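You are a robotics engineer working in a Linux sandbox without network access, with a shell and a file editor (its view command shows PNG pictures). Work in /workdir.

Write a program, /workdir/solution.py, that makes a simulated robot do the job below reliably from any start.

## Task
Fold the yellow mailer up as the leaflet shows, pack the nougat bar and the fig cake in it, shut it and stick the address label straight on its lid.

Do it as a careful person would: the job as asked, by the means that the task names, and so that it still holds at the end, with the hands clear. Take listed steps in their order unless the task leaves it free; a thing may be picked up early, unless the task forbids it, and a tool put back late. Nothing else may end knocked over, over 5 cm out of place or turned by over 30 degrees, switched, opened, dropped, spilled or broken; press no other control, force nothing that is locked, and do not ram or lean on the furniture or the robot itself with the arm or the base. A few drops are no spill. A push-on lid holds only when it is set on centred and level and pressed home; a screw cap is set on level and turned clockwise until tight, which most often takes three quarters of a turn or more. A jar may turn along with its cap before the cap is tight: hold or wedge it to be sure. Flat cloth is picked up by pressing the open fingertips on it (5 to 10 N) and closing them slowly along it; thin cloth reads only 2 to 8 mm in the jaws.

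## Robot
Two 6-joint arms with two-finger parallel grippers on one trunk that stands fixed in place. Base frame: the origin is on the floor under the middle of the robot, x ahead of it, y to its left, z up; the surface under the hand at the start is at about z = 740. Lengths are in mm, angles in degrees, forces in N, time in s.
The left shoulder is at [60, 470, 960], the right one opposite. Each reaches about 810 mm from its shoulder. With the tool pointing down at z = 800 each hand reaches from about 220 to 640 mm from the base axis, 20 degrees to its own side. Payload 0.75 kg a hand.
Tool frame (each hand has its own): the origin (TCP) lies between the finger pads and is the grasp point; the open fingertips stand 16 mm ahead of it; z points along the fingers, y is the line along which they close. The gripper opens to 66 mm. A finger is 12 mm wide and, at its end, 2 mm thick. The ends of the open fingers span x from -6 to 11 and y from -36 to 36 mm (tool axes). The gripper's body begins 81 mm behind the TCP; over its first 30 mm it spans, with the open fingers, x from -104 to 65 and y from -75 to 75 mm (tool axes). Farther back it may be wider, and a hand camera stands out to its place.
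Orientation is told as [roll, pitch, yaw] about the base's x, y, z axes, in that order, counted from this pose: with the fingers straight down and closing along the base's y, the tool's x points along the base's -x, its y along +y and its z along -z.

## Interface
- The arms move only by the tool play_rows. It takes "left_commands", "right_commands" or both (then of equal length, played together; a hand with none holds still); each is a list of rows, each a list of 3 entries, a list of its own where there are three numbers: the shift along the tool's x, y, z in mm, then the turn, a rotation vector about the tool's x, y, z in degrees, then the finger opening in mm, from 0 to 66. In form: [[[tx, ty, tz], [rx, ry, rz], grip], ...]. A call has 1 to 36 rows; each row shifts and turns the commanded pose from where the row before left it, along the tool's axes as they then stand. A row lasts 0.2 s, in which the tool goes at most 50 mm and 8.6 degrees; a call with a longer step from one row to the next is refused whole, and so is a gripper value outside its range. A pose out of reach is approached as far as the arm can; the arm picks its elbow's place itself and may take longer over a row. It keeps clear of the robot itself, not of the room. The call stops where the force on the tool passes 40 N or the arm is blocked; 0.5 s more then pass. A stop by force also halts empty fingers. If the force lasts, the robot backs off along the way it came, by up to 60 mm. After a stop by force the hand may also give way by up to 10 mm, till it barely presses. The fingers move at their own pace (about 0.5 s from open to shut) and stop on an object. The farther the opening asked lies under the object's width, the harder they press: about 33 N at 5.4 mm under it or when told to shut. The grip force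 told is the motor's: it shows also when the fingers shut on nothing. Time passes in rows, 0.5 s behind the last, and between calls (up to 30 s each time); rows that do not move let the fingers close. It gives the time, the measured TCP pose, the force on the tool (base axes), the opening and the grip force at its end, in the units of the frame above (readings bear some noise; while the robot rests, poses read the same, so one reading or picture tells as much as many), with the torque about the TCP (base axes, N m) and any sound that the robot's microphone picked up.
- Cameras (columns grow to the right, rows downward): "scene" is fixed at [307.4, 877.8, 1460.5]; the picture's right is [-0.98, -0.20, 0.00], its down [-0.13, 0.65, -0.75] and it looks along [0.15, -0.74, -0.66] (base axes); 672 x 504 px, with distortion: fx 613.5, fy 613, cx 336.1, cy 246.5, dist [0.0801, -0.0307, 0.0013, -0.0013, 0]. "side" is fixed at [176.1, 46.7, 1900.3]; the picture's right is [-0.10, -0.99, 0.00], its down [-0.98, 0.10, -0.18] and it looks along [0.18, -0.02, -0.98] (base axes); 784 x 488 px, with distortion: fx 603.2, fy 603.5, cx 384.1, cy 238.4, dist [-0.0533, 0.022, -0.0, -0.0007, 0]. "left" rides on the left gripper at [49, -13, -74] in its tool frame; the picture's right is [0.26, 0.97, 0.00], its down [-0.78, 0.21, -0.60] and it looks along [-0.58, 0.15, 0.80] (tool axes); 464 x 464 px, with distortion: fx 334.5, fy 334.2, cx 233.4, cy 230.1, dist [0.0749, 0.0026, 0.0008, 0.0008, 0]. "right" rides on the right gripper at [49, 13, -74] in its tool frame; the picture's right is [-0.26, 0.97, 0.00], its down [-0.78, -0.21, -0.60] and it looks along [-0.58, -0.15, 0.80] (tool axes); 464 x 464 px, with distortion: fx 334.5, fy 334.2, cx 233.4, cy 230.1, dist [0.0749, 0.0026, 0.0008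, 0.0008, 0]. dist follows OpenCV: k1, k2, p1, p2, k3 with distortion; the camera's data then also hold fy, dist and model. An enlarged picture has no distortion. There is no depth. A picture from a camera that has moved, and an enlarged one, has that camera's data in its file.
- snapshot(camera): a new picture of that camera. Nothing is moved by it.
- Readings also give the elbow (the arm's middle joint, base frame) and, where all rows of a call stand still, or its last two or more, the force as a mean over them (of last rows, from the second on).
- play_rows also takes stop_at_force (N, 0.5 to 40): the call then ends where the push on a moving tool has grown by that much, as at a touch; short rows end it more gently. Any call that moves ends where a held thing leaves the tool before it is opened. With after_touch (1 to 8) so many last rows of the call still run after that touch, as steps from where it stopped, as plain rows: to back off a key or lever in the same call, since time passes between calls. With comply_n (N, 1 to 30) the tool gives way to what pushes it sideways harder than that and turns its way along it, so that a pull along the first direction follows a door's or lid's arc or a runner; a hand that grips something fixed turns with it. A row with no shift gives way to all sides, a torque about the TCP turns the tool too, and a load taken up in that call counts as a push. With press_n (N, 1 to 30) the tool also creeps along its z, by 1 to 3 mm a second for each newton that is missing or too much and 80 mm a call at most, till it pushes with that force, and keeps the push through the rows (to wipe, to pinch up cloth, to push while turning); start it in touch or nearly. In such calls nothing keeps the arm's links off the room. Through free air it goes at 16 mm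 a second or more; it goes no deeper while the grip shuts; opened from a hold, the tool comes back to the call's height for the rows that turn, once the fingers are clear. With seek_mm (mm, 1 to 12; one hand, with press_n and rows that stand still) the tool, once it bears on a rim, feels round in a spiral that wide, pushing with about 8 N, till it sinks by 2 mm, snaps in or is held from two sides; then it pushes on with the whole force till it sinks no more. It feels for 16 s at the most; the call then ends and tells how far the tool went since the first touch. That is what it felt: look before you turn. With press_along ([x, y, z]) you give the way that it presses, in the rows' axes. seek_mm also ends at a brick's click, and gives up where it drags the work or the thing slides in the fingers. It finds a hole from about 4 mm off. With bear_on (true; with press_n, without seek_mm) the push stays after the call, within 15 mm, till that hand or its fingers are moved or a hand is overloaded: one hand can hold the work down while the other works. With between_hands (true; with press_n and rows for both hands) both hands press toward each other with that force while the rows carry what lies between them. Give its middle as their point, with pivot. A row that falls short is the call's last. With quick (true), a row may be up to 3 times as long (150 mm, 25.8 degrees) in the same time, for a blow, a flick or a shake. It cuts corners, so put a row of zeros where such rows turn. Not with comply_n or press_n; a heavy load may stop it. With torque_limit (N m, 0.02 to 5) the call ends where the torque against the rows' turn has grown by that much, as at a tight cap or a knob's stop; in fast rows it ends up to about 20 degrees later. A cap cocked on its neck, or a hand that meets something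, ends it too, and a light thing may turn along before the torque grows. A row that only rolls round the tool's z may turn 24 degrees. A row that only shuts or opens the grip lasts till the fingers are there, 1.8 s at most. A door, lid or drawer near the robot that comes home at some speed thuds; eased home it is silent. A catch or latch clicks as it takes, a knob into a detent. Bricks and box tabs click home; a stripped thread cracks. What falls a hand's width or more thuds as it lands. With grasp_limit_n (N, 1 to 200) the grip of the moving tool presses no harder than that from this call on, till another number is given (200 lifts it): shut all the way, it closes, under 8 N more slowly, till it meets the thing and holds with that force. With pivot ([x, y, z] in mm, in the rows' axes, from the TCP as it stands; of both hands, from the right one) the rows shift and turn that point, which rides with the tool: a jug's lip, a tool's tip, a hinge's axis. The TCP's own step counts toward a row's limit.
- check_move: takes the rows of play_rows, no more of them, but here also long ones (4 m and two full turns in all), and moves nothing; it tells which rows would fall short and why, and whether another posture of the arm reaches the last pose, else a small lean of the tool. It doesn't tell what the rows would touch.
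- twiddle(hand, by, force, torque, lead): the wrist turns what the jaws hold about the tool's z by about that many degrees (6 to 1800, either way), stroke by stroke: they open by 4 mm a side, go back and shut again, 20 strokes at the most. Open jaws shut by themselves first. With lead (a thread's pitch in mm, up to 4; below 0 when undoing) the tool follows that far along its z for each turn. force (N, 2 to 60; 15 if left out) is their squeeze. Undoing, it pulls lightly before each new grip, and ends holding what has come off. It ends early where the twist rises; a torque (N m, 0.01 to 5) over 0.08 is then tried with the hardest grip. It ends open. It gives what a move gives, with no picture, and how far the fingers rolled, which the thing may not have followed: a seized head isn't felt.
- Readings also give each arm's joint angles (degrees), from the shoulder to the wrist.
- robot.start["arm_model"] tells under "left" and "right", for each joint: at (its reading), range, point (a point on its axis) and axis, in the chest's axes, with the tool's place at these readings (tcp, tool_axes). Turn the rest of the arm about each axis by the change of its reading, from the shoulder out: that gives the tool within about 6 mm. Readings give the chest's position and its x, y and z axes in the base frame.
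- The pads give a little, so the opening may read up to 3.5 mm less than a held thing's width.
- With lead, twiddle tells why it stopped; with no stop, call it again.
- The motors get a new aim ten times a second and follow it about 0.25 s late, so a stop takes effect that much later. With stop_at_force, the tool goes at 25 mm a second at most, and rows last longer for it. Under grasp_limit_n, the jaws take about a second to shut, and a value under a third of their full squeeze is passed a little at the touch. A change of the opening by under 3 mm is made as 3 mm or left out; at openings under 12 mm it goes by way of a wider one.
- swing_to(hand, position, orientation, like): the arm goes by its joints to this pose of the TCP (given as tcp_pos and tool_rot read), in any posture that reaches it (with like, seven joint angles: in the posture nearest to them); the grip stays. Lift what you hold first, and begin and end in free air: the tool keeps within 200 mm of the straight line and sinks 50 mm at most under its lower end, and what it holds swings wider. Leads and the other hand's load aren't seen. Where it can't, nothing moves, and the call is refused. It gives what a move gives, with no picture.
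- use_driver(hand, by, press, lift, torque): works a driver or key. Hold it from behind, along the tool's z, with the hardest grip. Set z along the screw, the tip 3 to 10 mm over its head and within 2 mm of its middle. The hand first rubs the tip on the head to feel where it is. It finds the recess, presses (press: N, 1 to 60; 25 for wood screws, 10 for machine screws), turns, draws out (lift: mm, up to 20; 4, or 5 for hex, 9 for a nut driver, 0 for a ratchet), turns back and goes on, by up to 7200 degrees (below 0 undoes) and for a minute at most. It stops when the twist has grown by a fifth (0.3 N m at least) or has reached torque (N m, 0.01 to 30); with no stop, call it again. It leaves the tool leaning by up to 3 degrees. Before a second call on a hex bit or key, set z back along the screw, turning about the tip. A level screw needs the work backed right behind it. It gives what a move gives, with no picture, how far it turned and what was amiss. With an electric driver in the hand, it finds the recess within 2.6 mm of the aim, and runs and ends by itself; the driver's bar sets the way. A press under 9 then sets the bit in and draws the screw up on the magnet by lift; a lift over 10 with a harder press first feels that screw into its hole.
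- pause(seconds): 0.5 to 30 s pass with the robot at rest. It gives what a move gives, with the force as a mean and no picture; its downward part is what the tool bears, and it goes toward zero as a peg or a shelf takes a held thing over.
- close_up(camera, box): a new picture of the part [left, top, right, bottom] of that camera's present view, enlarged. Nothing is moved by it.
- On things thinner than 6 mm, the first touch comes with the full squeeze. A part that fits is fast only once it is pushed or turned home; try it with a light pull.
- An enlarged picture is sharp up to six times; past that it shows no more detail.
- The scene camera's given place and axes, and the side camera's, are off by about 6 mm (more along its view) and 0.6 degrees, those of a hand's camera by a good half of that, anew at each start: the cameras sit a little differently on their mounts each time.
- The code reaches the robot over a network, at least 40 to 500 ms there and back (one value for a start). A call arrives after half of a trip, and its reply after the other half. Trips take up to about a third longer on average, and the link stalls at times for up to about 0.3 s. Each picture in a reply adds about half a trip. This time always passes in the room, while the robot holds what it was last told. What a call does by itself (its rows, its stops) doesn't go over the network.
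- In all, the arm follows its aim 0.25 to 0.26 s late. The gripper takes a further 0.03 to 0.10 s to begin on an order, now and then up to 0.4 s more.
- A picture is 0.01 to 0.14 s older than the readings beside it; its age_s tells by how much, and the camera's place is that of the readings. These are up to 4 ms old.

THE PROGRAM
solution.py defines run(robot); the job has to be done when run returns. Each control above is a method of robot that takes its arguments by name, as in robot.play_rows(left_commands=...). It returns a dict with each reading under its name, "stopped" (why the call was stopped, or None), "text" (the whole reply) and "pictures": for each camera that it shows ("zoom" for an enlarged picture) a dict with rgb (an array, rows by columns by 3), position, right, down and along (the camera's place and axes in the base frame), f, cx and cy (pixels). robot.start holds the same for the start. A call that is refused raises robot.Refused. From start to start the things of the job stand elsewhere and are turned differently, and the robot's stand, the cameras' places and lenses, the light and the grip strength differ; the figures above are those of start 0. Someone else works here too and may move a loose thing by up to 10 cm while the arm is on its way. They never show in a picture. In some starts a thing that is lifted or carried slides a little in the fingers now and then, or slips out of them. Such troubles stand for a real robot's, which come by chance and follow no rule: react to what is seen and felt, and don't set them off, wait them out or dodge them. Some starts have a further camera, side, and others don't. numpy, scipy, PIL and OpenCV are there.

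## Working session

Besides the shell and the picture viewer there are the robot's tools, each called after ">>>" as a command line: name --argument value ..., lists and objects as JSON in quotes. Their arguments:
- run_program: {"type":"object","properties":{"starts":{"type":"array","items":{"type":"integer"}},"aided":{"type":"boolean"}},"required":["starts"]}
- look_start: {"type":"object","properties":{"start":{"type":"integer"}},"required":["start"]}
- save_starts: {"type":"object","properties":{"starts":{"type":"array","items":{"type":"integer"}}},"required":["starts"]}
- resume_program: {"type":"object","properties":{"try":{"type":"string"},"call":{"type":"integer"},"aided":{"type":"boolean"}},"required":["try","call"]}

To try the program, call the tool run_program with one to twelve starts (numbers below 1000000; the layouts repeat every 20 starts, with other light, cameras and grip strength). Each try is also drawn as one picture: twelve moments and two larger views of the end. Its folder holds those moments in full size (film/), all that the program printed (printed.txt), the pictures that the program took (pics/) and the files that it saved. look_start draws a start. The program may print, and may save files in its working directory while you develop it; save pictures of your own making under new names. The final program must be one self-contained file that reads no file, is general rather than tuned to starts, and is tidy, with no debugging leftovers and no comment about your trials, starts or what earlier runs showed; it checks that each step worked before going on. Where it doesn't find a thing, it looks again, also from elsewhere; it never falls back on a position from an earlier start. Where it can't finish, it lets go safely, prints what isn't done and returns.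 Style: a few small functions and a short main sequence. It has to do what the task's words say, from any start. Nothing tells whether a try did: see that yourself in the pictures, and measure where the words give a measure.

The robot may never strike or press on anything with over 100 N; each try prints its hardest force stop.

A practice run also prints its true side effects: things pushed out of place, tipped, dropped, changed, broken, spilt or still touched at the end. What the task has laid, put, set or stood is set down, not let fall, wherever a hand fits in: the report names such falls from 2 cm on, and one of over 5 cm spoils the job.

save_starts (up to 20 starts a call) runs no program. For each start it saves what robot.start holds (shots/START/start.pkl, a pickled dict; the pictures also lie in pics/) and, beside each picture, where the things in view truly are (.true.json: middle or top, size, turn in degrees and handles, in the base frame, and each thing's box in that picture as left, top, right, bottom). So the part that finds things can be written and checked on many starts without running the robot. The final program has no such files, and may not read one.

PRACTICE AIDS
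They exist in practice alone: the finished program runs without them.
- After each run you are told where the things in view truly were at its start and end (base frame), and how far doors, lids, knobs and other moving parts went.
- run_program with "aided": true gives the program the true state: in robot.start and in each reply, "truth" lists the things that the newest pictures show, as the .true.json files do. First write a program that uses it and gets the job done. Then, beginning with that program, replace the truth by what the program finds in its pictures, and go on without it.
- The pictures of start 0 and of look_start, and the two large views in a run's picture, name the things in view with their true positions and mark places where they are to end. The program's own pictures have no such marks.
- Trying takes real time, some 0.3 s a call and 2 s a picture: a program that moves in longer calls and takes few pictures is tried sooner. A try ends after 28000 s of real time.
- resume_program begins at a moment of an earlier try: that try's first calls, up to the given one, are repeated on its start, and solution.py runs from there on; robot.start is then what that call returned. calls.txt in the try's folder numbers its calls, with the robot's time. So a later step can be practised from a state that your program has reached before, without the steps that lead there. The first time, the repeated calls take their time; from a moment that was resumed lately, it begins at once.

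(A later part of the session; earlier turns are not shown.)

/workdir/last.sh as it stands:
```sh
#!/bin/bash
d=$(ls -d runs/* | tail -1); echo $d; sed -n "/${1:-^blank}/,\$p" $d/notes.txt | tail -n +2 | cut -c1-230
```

>>> resume_program --try "007_start11" --call 38 --aided true

```text
start 11: the program ran to its end; ended at 110 s after 24 calls; force stops 0; side effects: sweets box is still touched; picture: runs/009_start11/film.png
truly, at the start (base frame, mm): yellow mailer middle [333.0, -6.0, 741.0], turned -96.0 degrees; nougat bar middle [501.0, 412.0, 748.0], turned 69.0 degrees; yellow mailer inside top [337.0, -7.0, 743.0], turned -96.0 degrees; fig cake middle [291.0, 330.0, 749.0], turned 147.0 degrees; address label middle [477.0, -396.0, 816.0], turned -68.0 degrees; yellow mailer left inner wall middle [353.0, 186.0, 741.0], turned to 0.0 degrees (shut 90.0, open 0.0); yellow mailer left wall top middle [349.0, 154.0, 741.0], turned to 0.0 degrees (shut 90.0, open 0.0); yellow mailer left outer wall middle [346.0, 121.0, 741.0], turned to -0.0 degrees (shut 90.0, open 0.0); yellow mailer left back ear middle [432.0, 105.0, 741.0], turned to 0.0 degrees (shut 90.0, open 0.0); yellow mailer right outer wall middle [319.0, -134.0, 741.0], turned to -0.0 degrees (shut 90.0, open 0.0); yellow mailer right wall top middle [316.0, -166.0, 741.0], turned to 0.0 degrees (shut 90.0, open 0.0); yellow mailer right back ear middle [407.0, -136.0, 741.0], turned to 0.0 degrees (shut 90.0, open 0.0); yellow mailer left front ear middle [258.0, 123.0, 741.0], turned to -0.0 degrees (shut 90.0, open 0.0); yellow mailer right inner wall middle [313.0, -198.0, 741.0], turned to 0.0 degrees (shut 90.0, open 0.0); yellow mailer right front ear middle [233.0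, -118.0, 741.0], turned to -0.0 degrees (shut 90.0, open 0.0); yellow mailer back wall middle [421.0, -16.0, 741.0], turned to -0.0 degrees (shut 90.0, open 0.0)
truly, at the end (base frame, mm): yellow mailer middle [374.0, 6.0, 741.0], turned -98.0 degrees; nougat bar middle [501.0, 412.0, 748.0], turned 69.0 degrees; yellow mailer inside top [378.0, 5.0, 743.0], turned -98.0 degrees; fig cake middle [291.0, 330.0, 749.0], turned 147.0 degrees; address label middle [477.0, -396.0, 816.0], turned -68.0 degrees; yellow mailer left outer wall middle [391.0, 132.0, 742.0], turned to 0.0 degrees (shut 90.0, open 0.0); yellow mailer left wall top middle [396.0, 165.0, 742.0], turned to -0.0 degrees (shut 90.0, open 0.0); yellow mailer front wall middle [286.0, 18.0, 742.0], turned to 0.0 degrees (shut 90.0, open 0.0); yellow mailer left back ear middle [477.0, 113.0, 742.0], turned to 0.0 degrees (shut 90.0, open 0.0); yellow mailer left front ear middle [304.0, 138.0, 742.0], turned to 0.0 degrees (shut 90.0, open 0.0); yellow mailer right front ear middle [271.0, -102.0, 742.0], turned to 0.0 degrees (shut 90.0, open 0.0); yellow mailer left inner wall middle [400.0, 197.0, 742.0], turned to -0.0 degrees (shut 90.0, open 0.0); yellow mailer back wall middle [461.0, -7.0, 741.0], turned to 0.0 degrees (shut 90.0, open 0.0); yellow mailer right outer wall middle [356.0, -121.0, 741.0], turned to -0.0 degrees (shut 90.0, open 0.0); yellow mailer left lid wing middle [564.0, 89.0, 742.0], turned to 0.0 degrees (shut 90.0, open 0.0); yellow mailer right wall top middle [352.0, -154.0, 741.0], turned to 0.0 degrees (shut 90.0, open 0.0)
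truly, parts that move: yellow mailer left inner wall turns from 90 (shut) to 0 (open) degrees: 0 at the start, 0 to 0 on the way, -0 at the end; yellow mailer left wall top turns from 90 (shut) to 0 (open) degrees: 0 at the start, 0 to 0 on the way, -0 at the end; yellow mailer left outer wall turns from 90 (shut) to 0 (open) degrees: -0 at the start, -0 to -0 on the way, 0 at the end; yellow mailer left back ear turns from 90 (shut) to 0 (open) degrees: 0 at the start, 0 to 0 on the way, 0 at the end; yellow mailer right outer wall turns from 90 (shut) to 0 (open) degrees: -0 at the start, -0 to -0 on the way, -0 at the end; yellow mailer right wall top turns from 90 (shut) to 0 (open) degrees: 0 at the start, 0 to 0 on the way, 0 at the end; yellow mailer right back ear turns from 90 (shut) to 0 (open) degrees: 0 at the start, 0 to 0 on the way, 0 at the end; yellow mailer left front ear turns from 90 (shut) to 0 (open) degrees: -0 at the start, -0 to -0 on the way, 0 at the end
STOP 51 None ["right hand out of reach, approached as far as the arm can: row 3 (row 3: the arm would meet the robot's body; short by 9.0 mm and 0.0 degrees)"]
STOP 52 None ["right hand out of reach, approached as far as the arm can: row 1 (row 1: the arm would meet the robot's body; short by 14.0 mm and 1.0 degrees)"]
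STOP 56 None ["right hand out of reach, approached as far as the arm can: row 1 (row 1: the arm would meet the robot's body; short by 12.0 mm and 1.0 degrees)"]
STOP 57 None ["right hand out of reach, approached as far as the arm can: row 1 (row 1: the arm would meet the robot's body; short by 12.0 mm and 1.0 degrees)"]
STOP 58 None ["right hand out of reach, approached as far as the arm can: row 1 (row 1: the arm would meet the robot's body; short by 10.0 mm and 0.0 degrees)"]
STOP 59 None ["right hand out of reach, approached as far as the arm can: row 1 (row 1: the arm would meet the robot's body; short by 9.0 mm and 0.0 degrees)"]
STOP 60 None ["right hand out of reach, approached as far as the arm can: row 1 (row 1: the arm would meet the robot's body; short by 8.0 mm and 0.0 degrees)"]
```

```bash
cd /workdir; ./last.sh
```

```text
runs/009_start11
{'left': array([ 59.7,  55.2,  51.5,  -4.4,  74.5, -31.5]), 'right': array([  14.1,  -12.8,  114.9,    1.7,   79.7, -103.1])}
 l # 45 aim [356.4 -13.  753. ] err [-0.8  0.   4.4] rot [ 0. -0.  0.] F [-5.7 11.1 14.1] w 66.0
down # 45 t 87.5 ([333.0, -6.0, 741.0], -96.0, 0)  []
 l # 46 aim [409.6  15.4 753. ] err [-2.3 -5.1  4.6] rot [-0.5  0.1 -0.3] F [-12.9  12.8   7.3] w 65.6
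[390, 20, -96] # 46 t 89.5 ([372.0, 10.0, 742.0], -98.0, 0)  []
 l # 47 aim [409.3  25.8 753. ] err [ 2.8 -0.6  4.5] rot [-0.4 -0.3 -0.1] F [ 5.2 -6.6 -1.5] w 66.0
[390, 20, -66] # 47 t 91.8 ([373.0, 9.0, 742.0], -98.0, 0)  []
 l # 48 aim [410.   17.5 753. ] err [ 2.5 -3.1  4.6] rot [-0.5 -0.2  0.4] F [ 3.2 -3.1 11.3] w 66.0
[390, 20, -90] # 48 t 93.6 ([373.0, 9.0, 741.0], -98.0, 0)  []
up # 49 t 94.8 ([373.0, 10.0, 742.0], -98.0, 0)  []
{'left': array([39.4, 33.1, 99.3, 45.6, 41. , 89.1]), 'right': array([  77.6,   29.9,   88.5,  -26.6,   64.4, -170.2])}
 l # 52 aim [387.5  92.2 762.7] err [0. 0. 0.] rot [0. 0. 0.] F [-7.2  4.3  4.4] w 0.0
 r # 52 aim [237.6 -24.5 798.4] err [0. 0. 0.] rot [0. 0. 0.] F [-0.3  2.5  3. ] w 0.0
down # 52 t 102.7 ([373.0, 10.0, 742.0], -98.0, 0)  []
 l # 53 aim [377.4  89.8 747.7] err [12.3 -1.5  8.2] rot [-0.9 -1.   1.6] F [ 4.7  3.7 16.8] w 0.0
 r # 53 aim [237.6 -24.5 798.4] err [-0.  -0.4 -0.5] rot [-0.1 -0.  -0. ] F [-0.1  1.7  3.1] w 0.0
push # 53 t 104.5 ([374.0, 6.0, 741.0], -98.0, 0)  []
 r # 56 aim [237.3 -25.3 797.2] err [0. 0. 0.] rot [0. 0. 0.] F [-0.5  0.5  4. ] w 0.0
6 # 56 t 105.9 ([374.0, 6.0, 741.0], -98.0, 0)  []
 r # 57 aim [237.3 -25.4 797.1] err [0. 0. 0.] rot [0. 0. 0.] F [0.  0.6 4.5] w 0.0
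12 # 57 t 106.8 ([374.0, 6.0, 741.0], -98.0, 0)  []
 r # 58 aim [237.3 -25.5 797. ] err [0. 0. 0.] rot [0. 0. 0.] F [-0.1  1.3  4.1] w 0.0
20 # 58 t 107.7 ([374.0, 6.0, 741.0], -98.0, 0)  []
 r # 59 aim [237.3 -25.6 797. ] err [0. 0. 0.] rot [0. 0. 0.] F [0.1 0.2 5.1] w 0.0
30 # 59 t 108.5 ([374.0, 6.0, 741.0], -98.0, 0)  []
 r # 60 aim [237.3 -25.6 796.9] err [0. 0. 0.] rot [0. 0. 0.] F [-0.2  1.2  4.3] w 0.0
45 # 60 t 109.3 ([374.0, 6.0, 741.0], -98.0, 0)  []
```

```bash
cd /workdir && ls -la . dev exp runs 2>/dev/null | head -100
```

```text
.:
total 80
drwxr-xr-x 10 agent agent  4096 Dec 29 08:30 .
drwxr-xr-x 22 root  root   4096 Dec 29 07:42 ..
drwxr-xr-x  2 agent agent  4096 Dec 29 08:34 __pycache__
-rwxr-xr-x  1 agent agent   296 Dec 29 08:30 build.sh
drwxr-xr-x  2 agent agent  4096 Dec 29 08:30 dev
drwxr-xr-x  2 agent agent  4096 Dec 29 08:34 exp
-rwxr-xr-x  1 agent agent   118 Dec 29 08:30 last.sh
-rw-r--r--  1 agent agent     0 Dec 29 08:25 notes.txt
drwxr-xr-x  2 agent agent  4096 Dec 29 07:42 pics
drwxr-xr-x 11 agent agent  4096 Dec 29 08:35 runs
drwxr-xr-x 22 agent agent  4096 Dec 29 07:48 shots
-rw-r--r--  1 agent agent 26611 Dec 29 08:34 solution.py
drwxr-xr-x  3 agent agent  4096 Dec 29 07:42 start0
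drwxr-xr-x  2 agent agent  4096 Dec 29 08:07 tmp

dev:
total 48
drwxr-xr-x  2 agent agent 4096 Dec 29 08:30 .
drwxr-xr-x 10 agent agent 4096 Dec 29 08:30 ..
-rw-r--r--  1 agent agent 7417 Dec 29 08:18 bot.py
-rw-r--r--  1 agent agent 1768 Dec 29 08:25 harness.py
-rw-r--r--  1 agent agent 1792 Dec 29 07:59 kin.py
-rw-r--r--  1 agent agent  714 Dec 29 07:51 lib0.py
-rw-r--r--  1 agent agent 6180 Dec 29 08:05 model.py
-rw-r--r--  1 agent agent 3998 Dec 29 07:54 motion.py
-rw-r--r--  1 agent agent 3787 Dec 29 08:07 sense.py
-rw-r--r--  1 agent agent  300 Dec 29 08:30 task.py

exp:
total 20
drwxr-xr-x  2 agent agent 4096 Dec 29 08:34 .
drwxr-xr-x 10 agent agent 4096 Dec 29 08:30 ..
-rw-r--r--  1 agent agent  753 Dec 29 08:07 e1.py
-rw-r--r--  1 agent agent  857 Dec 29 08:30 e2.py
-rw-r--r--  1 agent agent 1343 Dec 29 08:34 e3.py

runs:
total 44
drwxr-xr-x 11 agent agent 4096 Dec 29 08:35 .
drwxr-xr-x 10 agent agent 4096 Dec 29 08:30 ..
drwxr-xr-x  4 agent agent 4096 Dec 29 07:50 002_start0
drwxr-xr-x  4 agent agent 4096 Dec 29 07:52 003_start0
drwxr-xr-x  4 agent agent 4096 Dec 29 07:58 004_start11
drwxr-xr-x  4 agent agent 4096 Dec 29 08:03 005_start11
drwxr-xr-x  4 agent agent 4096 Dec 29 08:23 006_start11
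drwxr-xr-x  4 agent agent 4096 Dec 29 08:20 006_start15
drwxr-xr-x  4 agent agent 4096 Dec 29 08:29 007_start11
drwxr-xr-x  4 agent agent 4096 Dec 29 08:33 008_start11
drwxr-xr-x  4 agent agent 4096 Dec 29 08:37 009_start11
```

```bash
cd /workdir && cat dev/motion.py dev/kin.py dev/model.py
```

```text
import numpy as np, pickle, cv2
from scipy.spatial.transform import Rotation as Rot
R0=np.diag([-1.,1,-1])
HANDS=('left','right')
def rpy2R(r): return Rot.from_euler('xyz',r,degrees=True).as_matrix()@R0
def R2rpy(R): return Rot.from_matrix(R@R0).as_euler('xyz',degrees=True).tolist()
def rv(v): return Rot.from_rotvec(np.array(v,float),degrees=True).as_matrix()
def logR(R): return Rot.from_matrix(R).as_rotvec(degrees=True)
def unit(v): v=np.array(v,float); return v/np.linalg.norm(v)
def T(p,R):
    M=np.eye(4); M[:3,:3]=R; M[:3,3]=p; return M
def frame(z,y=None,x=None):
    z=unit(z)
    if y is not None:
        x=unit(np.cross(y,z)); y=np.cross(z,x)
    else:
        y=unit(np.cross(z,x)); x=np.cross(y,z)
    return np.array([x,y,z]).T
class Bot:
    def __init__(s,robot):
        s.robot=robot; s.r=robot.start; s.log=[]
        s.cmd={h:s.read(h) for h in HANDS}
        s.grip={h:s.r[h+'_width'] for h in HANDS}
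    def read(s,h): return T(s.r[h+'_tcp_pos'],rpy2R(s.r[h+'_tool_rot']))
    def swing(s,h,M,**k):
        s.r=s.robot.swing_to(hand=h,position=[float(v) for v in M[:3,3]],orientation=R2rpy(M[:3,:3]),**k); s.cmd[h]=M.copy(); return s.r
    def play(s,paths,**k):
        """paths: hand -> list of (pose, grip), one per row"""
        n=len(next(iter(paths.values())))
        for i in range(0,n,36):
            a={}
            for h,P in paths.items():
                rows=[]
                for M,g in P[i:i+36]:
                    D=np.linalg.inv(s.cmd[h])@M
                    rows.append([D[:3,3].tolist(),logR(D[:3,:3]).tolist(),float(g)]); s.cmd[h]=M.copy(); s.grip[h]=g
                a[h+'_commands']=rows
            s.r=s.robot.play_rows(**a,**k)
            if s.r['stopped']:
                print('STOPPED',s.r['stopped']); break
        return s.r
    def go(s,step=40,turn=8,wait=0,kw={},**tg):
        """tg: hand -> pose | (pose,grip) | list of these"""
        W={}
        for h,v in tg.items():
            v=v if isinstance(v,list) else [v]; g=s.grip[h]; W[h]=[(s.cmd[h],g)]
            for w in v:
                if isinstance(w,tuple): w,g=w
                W[h].append((w,g))
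        n=max(len(w) for w in W.values())
        for w in W.values(): w+= [w[-1]]*(n-len(w))
        P={h:[] for h in W}
        for i in range(1,n):
            k=1
            for w in W.values():
                A,B=w[i-1][0],w[i][0]
                k=max(k,int(np.ceil(max(np.linalg.norm(B[:3,3]-A[:3,3])/step,np.linalg.norm(logR(A[:3,:3].T@B[:3,:3]))/turn))))
            for h,w in W.items():
                A,B=w[i-1][0],w[i][0]; d=logR(A[:3,:3].T@B[:3,:3])
                for j in range(1,k+1): P[h].append((T(A[:3,3]+(B[:3,3]-A[:3,3])*j/k,A[:3,:3]@rv(d*j/k)),w[i][1]))
        for h in P: P[h]+=[P[h][-1]]*wait
        return s.play(P,**kw)
    def show(s,h,tag=''):
        M=s.read(h); C=s.cmd[h]
        print(tag,h[0],'t',s.r['time'],'cmd',C[:3,3].round(1),'err',(M[:3,3]-C[:3,3]).round(1),'rot',logR(M[:3,:3]@C[:3,:3].T).round(1),'F',s.r.get(h+'_mean force',s.r[h+'_force']),'w',s.r[h+'_width'])
    def snap(s,cam,tag=''):
        r=s.robot.snapshot(camera=cam); p=r['pictures'][cam]
        s.log.append(dict(tag=tag,cam=cam,pic=p,r={k:v for k,v in s.r.items() if k not in('pictures','text')},truth=r.get('truth'),cmd={h:s.cmd[h].copy() for h in HANDS}))
        return p
    def zoom(s,cam,X,half,tag=''):
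        p=s.robot.start['pictures'][cam]; d=np.array(X,float)-p['position']; z=d@p['along']; h=half*p['f']/z
        c=p['cx']+p['f']*(d@p['right'])/z,p['cy']+p['f']*(d@p['down'])/z
        H,W=p['rgb'].shape[:2]
        r=s.robot.close_up(camera=cam,box=[float(max(0,c[0]-h*W/H)),float(max(0,c[1]-h)),float(min(W,c[0]+h*W/H)),float(min(H,c[1]+h))])
        s.log.append(dict(tag=tag,cam=cam+'zoom',pic=r['pictures']['zoom'],r={k:v for k,v in s.r.items() if k not in('pictures','text')},truth=r.get('truth'),cmd={h:s.cmd[h].copy() for h in HANDS}))
        return r
    def save(s): pickle.dump((s.robot.start,s.log),open('log.pkl','wb'))
SIDE={'left':1,'right':-1}
QLO=np.array([-175,-104,2,-175,-105,-175.]); QHI=np.array([175,70,178,175,126,175.])
def Rz(a): c,s=np.cos(np.radians(a)),np.sin(np.radians(a)); return np.array([[c,-s,0],[s,c,0],[0,0,1]])
def Ry(a): c,s=np.cos(np.radians(a)),np.sin(np.radians(a)); return np.array([[c,0,s],[0,1,0],[-s,0,c]])
def Rx(a): c,s=np.cos(np.radians(a)),np.sin(np.radians(a)); return np.array([[1,0,0],[0,c,-s],[0,s,c]])
L1=np.hypot(60,300); OFF=np.degrees(np.arctan2(60,300)); L2=300.; L3=199.7
def chain(h,q):
    sg=SIDE[h]; S=np.array([60,sg*470,960.])
    A=Rz(-sg*q[0]); B=A@Ry(q[1]); E=S+B@[60,0,300]; C=B@Ry(q[2]); W=E+C[:,2]*L2
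    D=C@Rz(-sg*q[3]); R=D@Ry(q[4])@Rz(-sg*q[5])
    return T(W+R[:,2]*L3,R),[S,S,E,W,W,W],[-sg*A[:,2],A[:,1],A[:,1],-sg*C[:,2],D[:,1],-sg*R[:,2]]
def fk(h,q): return chain(h,q)[0]
def jac(h,q):
    M,P,A=chain(h,q)
    return np.array([np.r_[np.cross(a,M[:3,3]-p),a] for p,a in zip(P,A)]).T
def ik(h,M,near=None):
    sg=SIDE[h]; w=M[:3,3]-M[:3,2]*L3-[60,sg*470,960.]
    q1=-sg*np.degrees(np.arctan2(w[1],w[0])); r=np.hypot(w[0],w[1]); d=np.linalg.norm(w)
    c=(d*d-L1*L1-L2*L2)/(2*L1*L2)
    if abs(c)>1: return None
    bend=np.arccos(c); up=np.arctan2(r,w[2])-np.arctan2(L2*np.sin(bend),L1+L2*np.cos(bend))
    q2=np.degrees(up)-OFF; q3=np.degrees(bend)+OFF
    G=(Rz(-sg*q1)@Ry(q2+q3)).T@M[:3,:3]
    a=np.degrees(np.arctan2(G[1,2],G[0,2])); b=np.degrees(np.arccos(np.clip(G[2,2],-1,1))); c=np.degrees(np.arctan2(G[2,1],-G[2,0]))
    q=np.array([q1,q2,q3,-sg*a,b,-sg*c])
    if near is not None:
        o=np.array([q1,q2,q3,-sg*a+180,-b,-sg*c+180])
        for v in (q,o): v[[3,5]]=near[[3,5]]+(v[[3,5]]-near[[3,5]]+180)%360-180
        if np.abs(o-near).sum()<np.abs(q-near).sum(): q=o
    return q
def q6(v): return np.array(v)[[0,1,3,4,5,6]]
TABLE=740.
THICK=2.8
def mirror(P): return [(-x,y) for x,y in P[::-1]]
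def both(P): return P+mirror(P)
# name: (parent, hinge point, hinge axis, outline counter-clockwise in the flat blank)
PANELS={'base':(None,None,None,both([(98.2,-59),(98.2,59)])),
 'front':('base',(0,-59),(-1,0),both([(0,-108.5),(5,-109.8),(8.7,-113.5),(10,-118.5),(95,-118.5),(95,-59)])),
 'back':('base',(0,59),(1,0),both([(95,59),(95,118)])),
 'lid':('back',(0,118),(1,0),both([(87,118),(87,232.5)])),
 'tuck':('lid',(0,232.5),(1,0),both([(82.3,232.5),(82.3,264.5),(80.8,272.2),(76.4,278.6),(70,283),(62.3,284.5)]))}
for _s,_n in ((1,'R'),(-1,'L')):
    _m=(lambda P:P) if _s>0 else mirror
    _ear=[(95,62),(145.7,62),(149.7,66),(149.7,99.5),(124,113.7),(95,115.5)]
    PANELS.update({
     'outer'+_n:('base',(_s*98.2,0),(0,-_s),_m([(98.2,-60.4),(157.2,-60.4),(157.2,60.4),(98.2,60.4)])),
     'top'+_n:('outer'+_n,(_s*157.2,0),(0,-_s),_m([(157.2,-56.2),(164,-56.2),(164,56.2),(157.2,56.2)])),
     'inner'+_n:('top'+_n,(_s*164,0),(0,-_s),_m([(164,-56.2),(220.6,-53),(220.6,53),(164,56.2)])),
     'bear'+_n:('back',(_s*95,0),(0,-_s),_m(_ear)),
     'fear'+_n:('front',(_s*95,0),(0,-_s),_m([(x,-y) for x,y in _ear[::-1]])),
     'wing'+_n:('lid',(_s*87,0),(0,-_s),_m([(87,119.5),(95,121.5),(104,126.5),(113,134.5),(123,147),(136.5,167.5),(136.5,207),(87,225)]))})
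def panel_frames(ang):
    F={'base':np.eye(4)}
    for n,(par,pt,ax,_) in PANELS.items():
        if par:
            R=rv(np.array([*ax,0.])*ang.get(n,0)); c=np.array([*pt,THICK/2]); F[n]=F[par]@T(c-R@c,R)
    return F
def box_pose(x,y,yaw): return T([x,y,TABLE],Rz(yaw))
def xf(M,P): return np.asarray(P,float)@M[:3,:3].T+M[:3,3]
class Cam:
    def __init__(s,p,pose=None):
        s.rgb=p['rgb']; s.h,s.w=s.rgb.shape[:2]
        s.f=np.array([p['f'],p.get('fy',p['f'])]); s.c=np.array([p['cx'],p['cy']]); s.dist=np.array(p.get('dist',np.zeros(5)),float)
        u,_,v=np.linalg.svd(np.array([p['right'],p['down'],p['along']]).T)
        s.told=T(p['position'],u@v); s.pose=s.told if pose is None else pose
    def project(s,P,pose=None):
        M=s.pose if pose is None else pose
        X=(np.asarray(P,float)-M[:3,3])@M[:3,:3]; z=np.maximum(X[...,2],1e-3)
        x,y=np.clip(X[...,0]/z,-2,2),np.clip(X[...,1]/z,-2,2); r=x*x+y*y; k1,k2,p1,p2,k3=s.dist
        m=np.minimum(r,1.3); g=1+k1*m+k2*m*m+k3*m**3
        return np.stack([x*g+2*p1*x*y+p2*(r+2*x*x),y*g+p1*(r+2*y*y)+2*p2*x*y],-1)*s.f+s.c
    def rays(s,uv):
        K=np.array([[s.f[0],0,s.c[0]],[0,s.f[1],s.c[1]],[0,0,1]])
        n=cv2.undistortPoints(np.asarray(uv,float).reshape(-1,1,2),K,s.dist)[:,0]
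        return np.c_[n,np.ones(len(n))]@s.pose[:3,:3].T
    def on_plane(s,uv,z):
        d=s.rays(uv); return s.pose[:3,3]+d*((z-s.pose[2,3])/d[:,2])[:,None]
def sample(im,uv):
    uv=np.asarray(uv,np.float32)
    return cv2.remap(im,uv[...,0],uv[...,1],cv2.INTER_LINEAR,borderMode=cv2.BORDER_REPLICATE)
def yellowness(c):
    c=np.asarray(c,np.float32); return (np.minimum(c[...,0],c[...,1])-c[...,2])/(c.sum(-1)+40)
def edge_points(step=5):
    out=[]
    for n,(_,_,_,P) in PANELS.items():
        P=np.array(P,float)
        for a,b in zip(P,np.roll(P,-1,0)):
            L=np.linalg.norm(b-a)
            if L<4: continue
            t=(b-a)/L; k=max(1,int((L-3)/step))
            for i in range(k): out.append((n,a+(b-a)*(i+.5)/k,t))
    return np.array([o[0] for o in out]),np.array([o[1] for o in out]),np.array([o[2] for o in out])
EN,EP,ET=edge_points()
def _free():
    out=EP+np.c_[ET[:,1],-ET[:,0]]*4
    return np.array([all(cv2.pointPolygonTest(np.array(v[3],np.float32),(float(p[0]),float(p[1])),False)<0 for v in PANELS.values()) for p in out])
FLAT=_free()
def flat_edges(cam,B,pose,reach):
    """matches the flat blank's outline to the picture: points, image normals, found places"""
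    n3=np.c_[ET[FLAT,1],-ET[FLAT,0],np.zeros(FLAT.sum())]@B[:3,:3].T
    P=xf(B,np.c_[EP[FLAT],np.zeros(FLAT.sum())])
    facing=((pose[:3,3]-P)*n3).sum(1)>0
    P[:,2]+=np.where(facing,0,THICK)
    uv=cam.project(P,pose); t=cam.project(P+np.cross([0,0,1],n3),pose)-uv
    n=np.c_[t[:,1],-t[:,0]]; n/=np.linalg.norm(n,axis=1)[:,None]+1e-9
    n*=np.sign(((cam.project(P+n3,pose)-uv)*n).sum(1))[:,None]
    s=np.arange(-reach-4,reach+4.1,.5)
    C=sample(cam.rgb.astype(np.float32),uv[:,None]+n[:,None]*s[None,:,None])
    Y=C[...,0]-C[...,2]*.7-C[...,1]*.3
    k=6; g=Y[:,:-4]-Y[:,4:]; g=g[:,k-2:-(k-2)]
    ins=C[:,:-2*k]; outs=C[:,2*k:]
    ok=(yellowness(ins)>.2)&(outs[...,1]>outs[...,0]*1.1)&(outs[...,1]>22)
    g0=np.where(ok,g,0); i=(g0/(1+(s[k:-k]/(reach*1.5))**2)).argmax(1); r=np.arange(len(i))
    w=np.clip(g[r[:,None],np.clip(i[:,None]+np.arange(-3,4),0,g.shape[1]-1)],0,None)**2
    d=s[k:-k][i]+(w*np.arange(-3,4)*.5).sum(1)/(w.sum(1)+1e-6)
    q=uv+n*d[:,None]
    good=(g0[r,i]>10)&(q>4).all(1)&(q[:,0]<cam.w-5)&(q[:,1]<cam.h-5)&(((P-pose[:3,3])@pose[:3,2])>30)
    return P[good],n[good],q[good],good
def nudge(M,x,c=None):
    c=M[:3,3] if c is None else c; R=rv(x[3:6]); return T(c-R@c+x[:3],R)@M
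def fit_camera(cam,B,pose,reaches=(30,20,10,5,3),sig=(15,4),pivot=None):
    from scipy.optimize import least_squares
    x=np.zeros(6); W=np.repeat(1/np.array(sig,float),3)
    for reach in reaches:
        P,n,q,good=flat_edges(cam,B,nudge(pose,x,pivot),reach)
        sc=max(.4,reach/6)
        f=lambda x:np.r_[((cam.project(P,nudge(pose,x,pivot))-q)*n).sum(1)/sc,x*W]
        s=least_squares(f,x,loss='cauchy',max_nfev=20); x=s.x
    e=s.fun[:-6]*sc
    cov=np.linalg.inv(s.jac.T@s.jac+1e-9*np.eye(6))
    return nudge(pose,x,pivot),dict(n=int((abs(e)<1).sum()),all=len(e),rms=float(np.median(abs(e))) if len(e) else 9,sd=np.sqrt(np.diag(cov)),e=e,good=good,x=x,cov=cov)
def draw(cam,B,ang={},pose=None,im=None,s=1):
    im=cv2.resize(cam.rgb[...,::-1],None,fx=s,fy=s) if im is None else im
    F=panel_frames(ang)
    for n,v in PANELS.items():
        P=np.array(v[3]+v[3][:1],float); P=np.concatenate([np.linspace(a,b,8) for a,b in zip(P,P[1:])])
        uv=(cam.project(xf(B@F[n],np.c_[P,np.full(len(P),THICK)]),pose)+.5)*s-.5
        cv2.polylines(im,[np.round(uv*16).astype(np.int32)],False,(255,0,255),1,cv2.LINE_AA,4)
    return im
```

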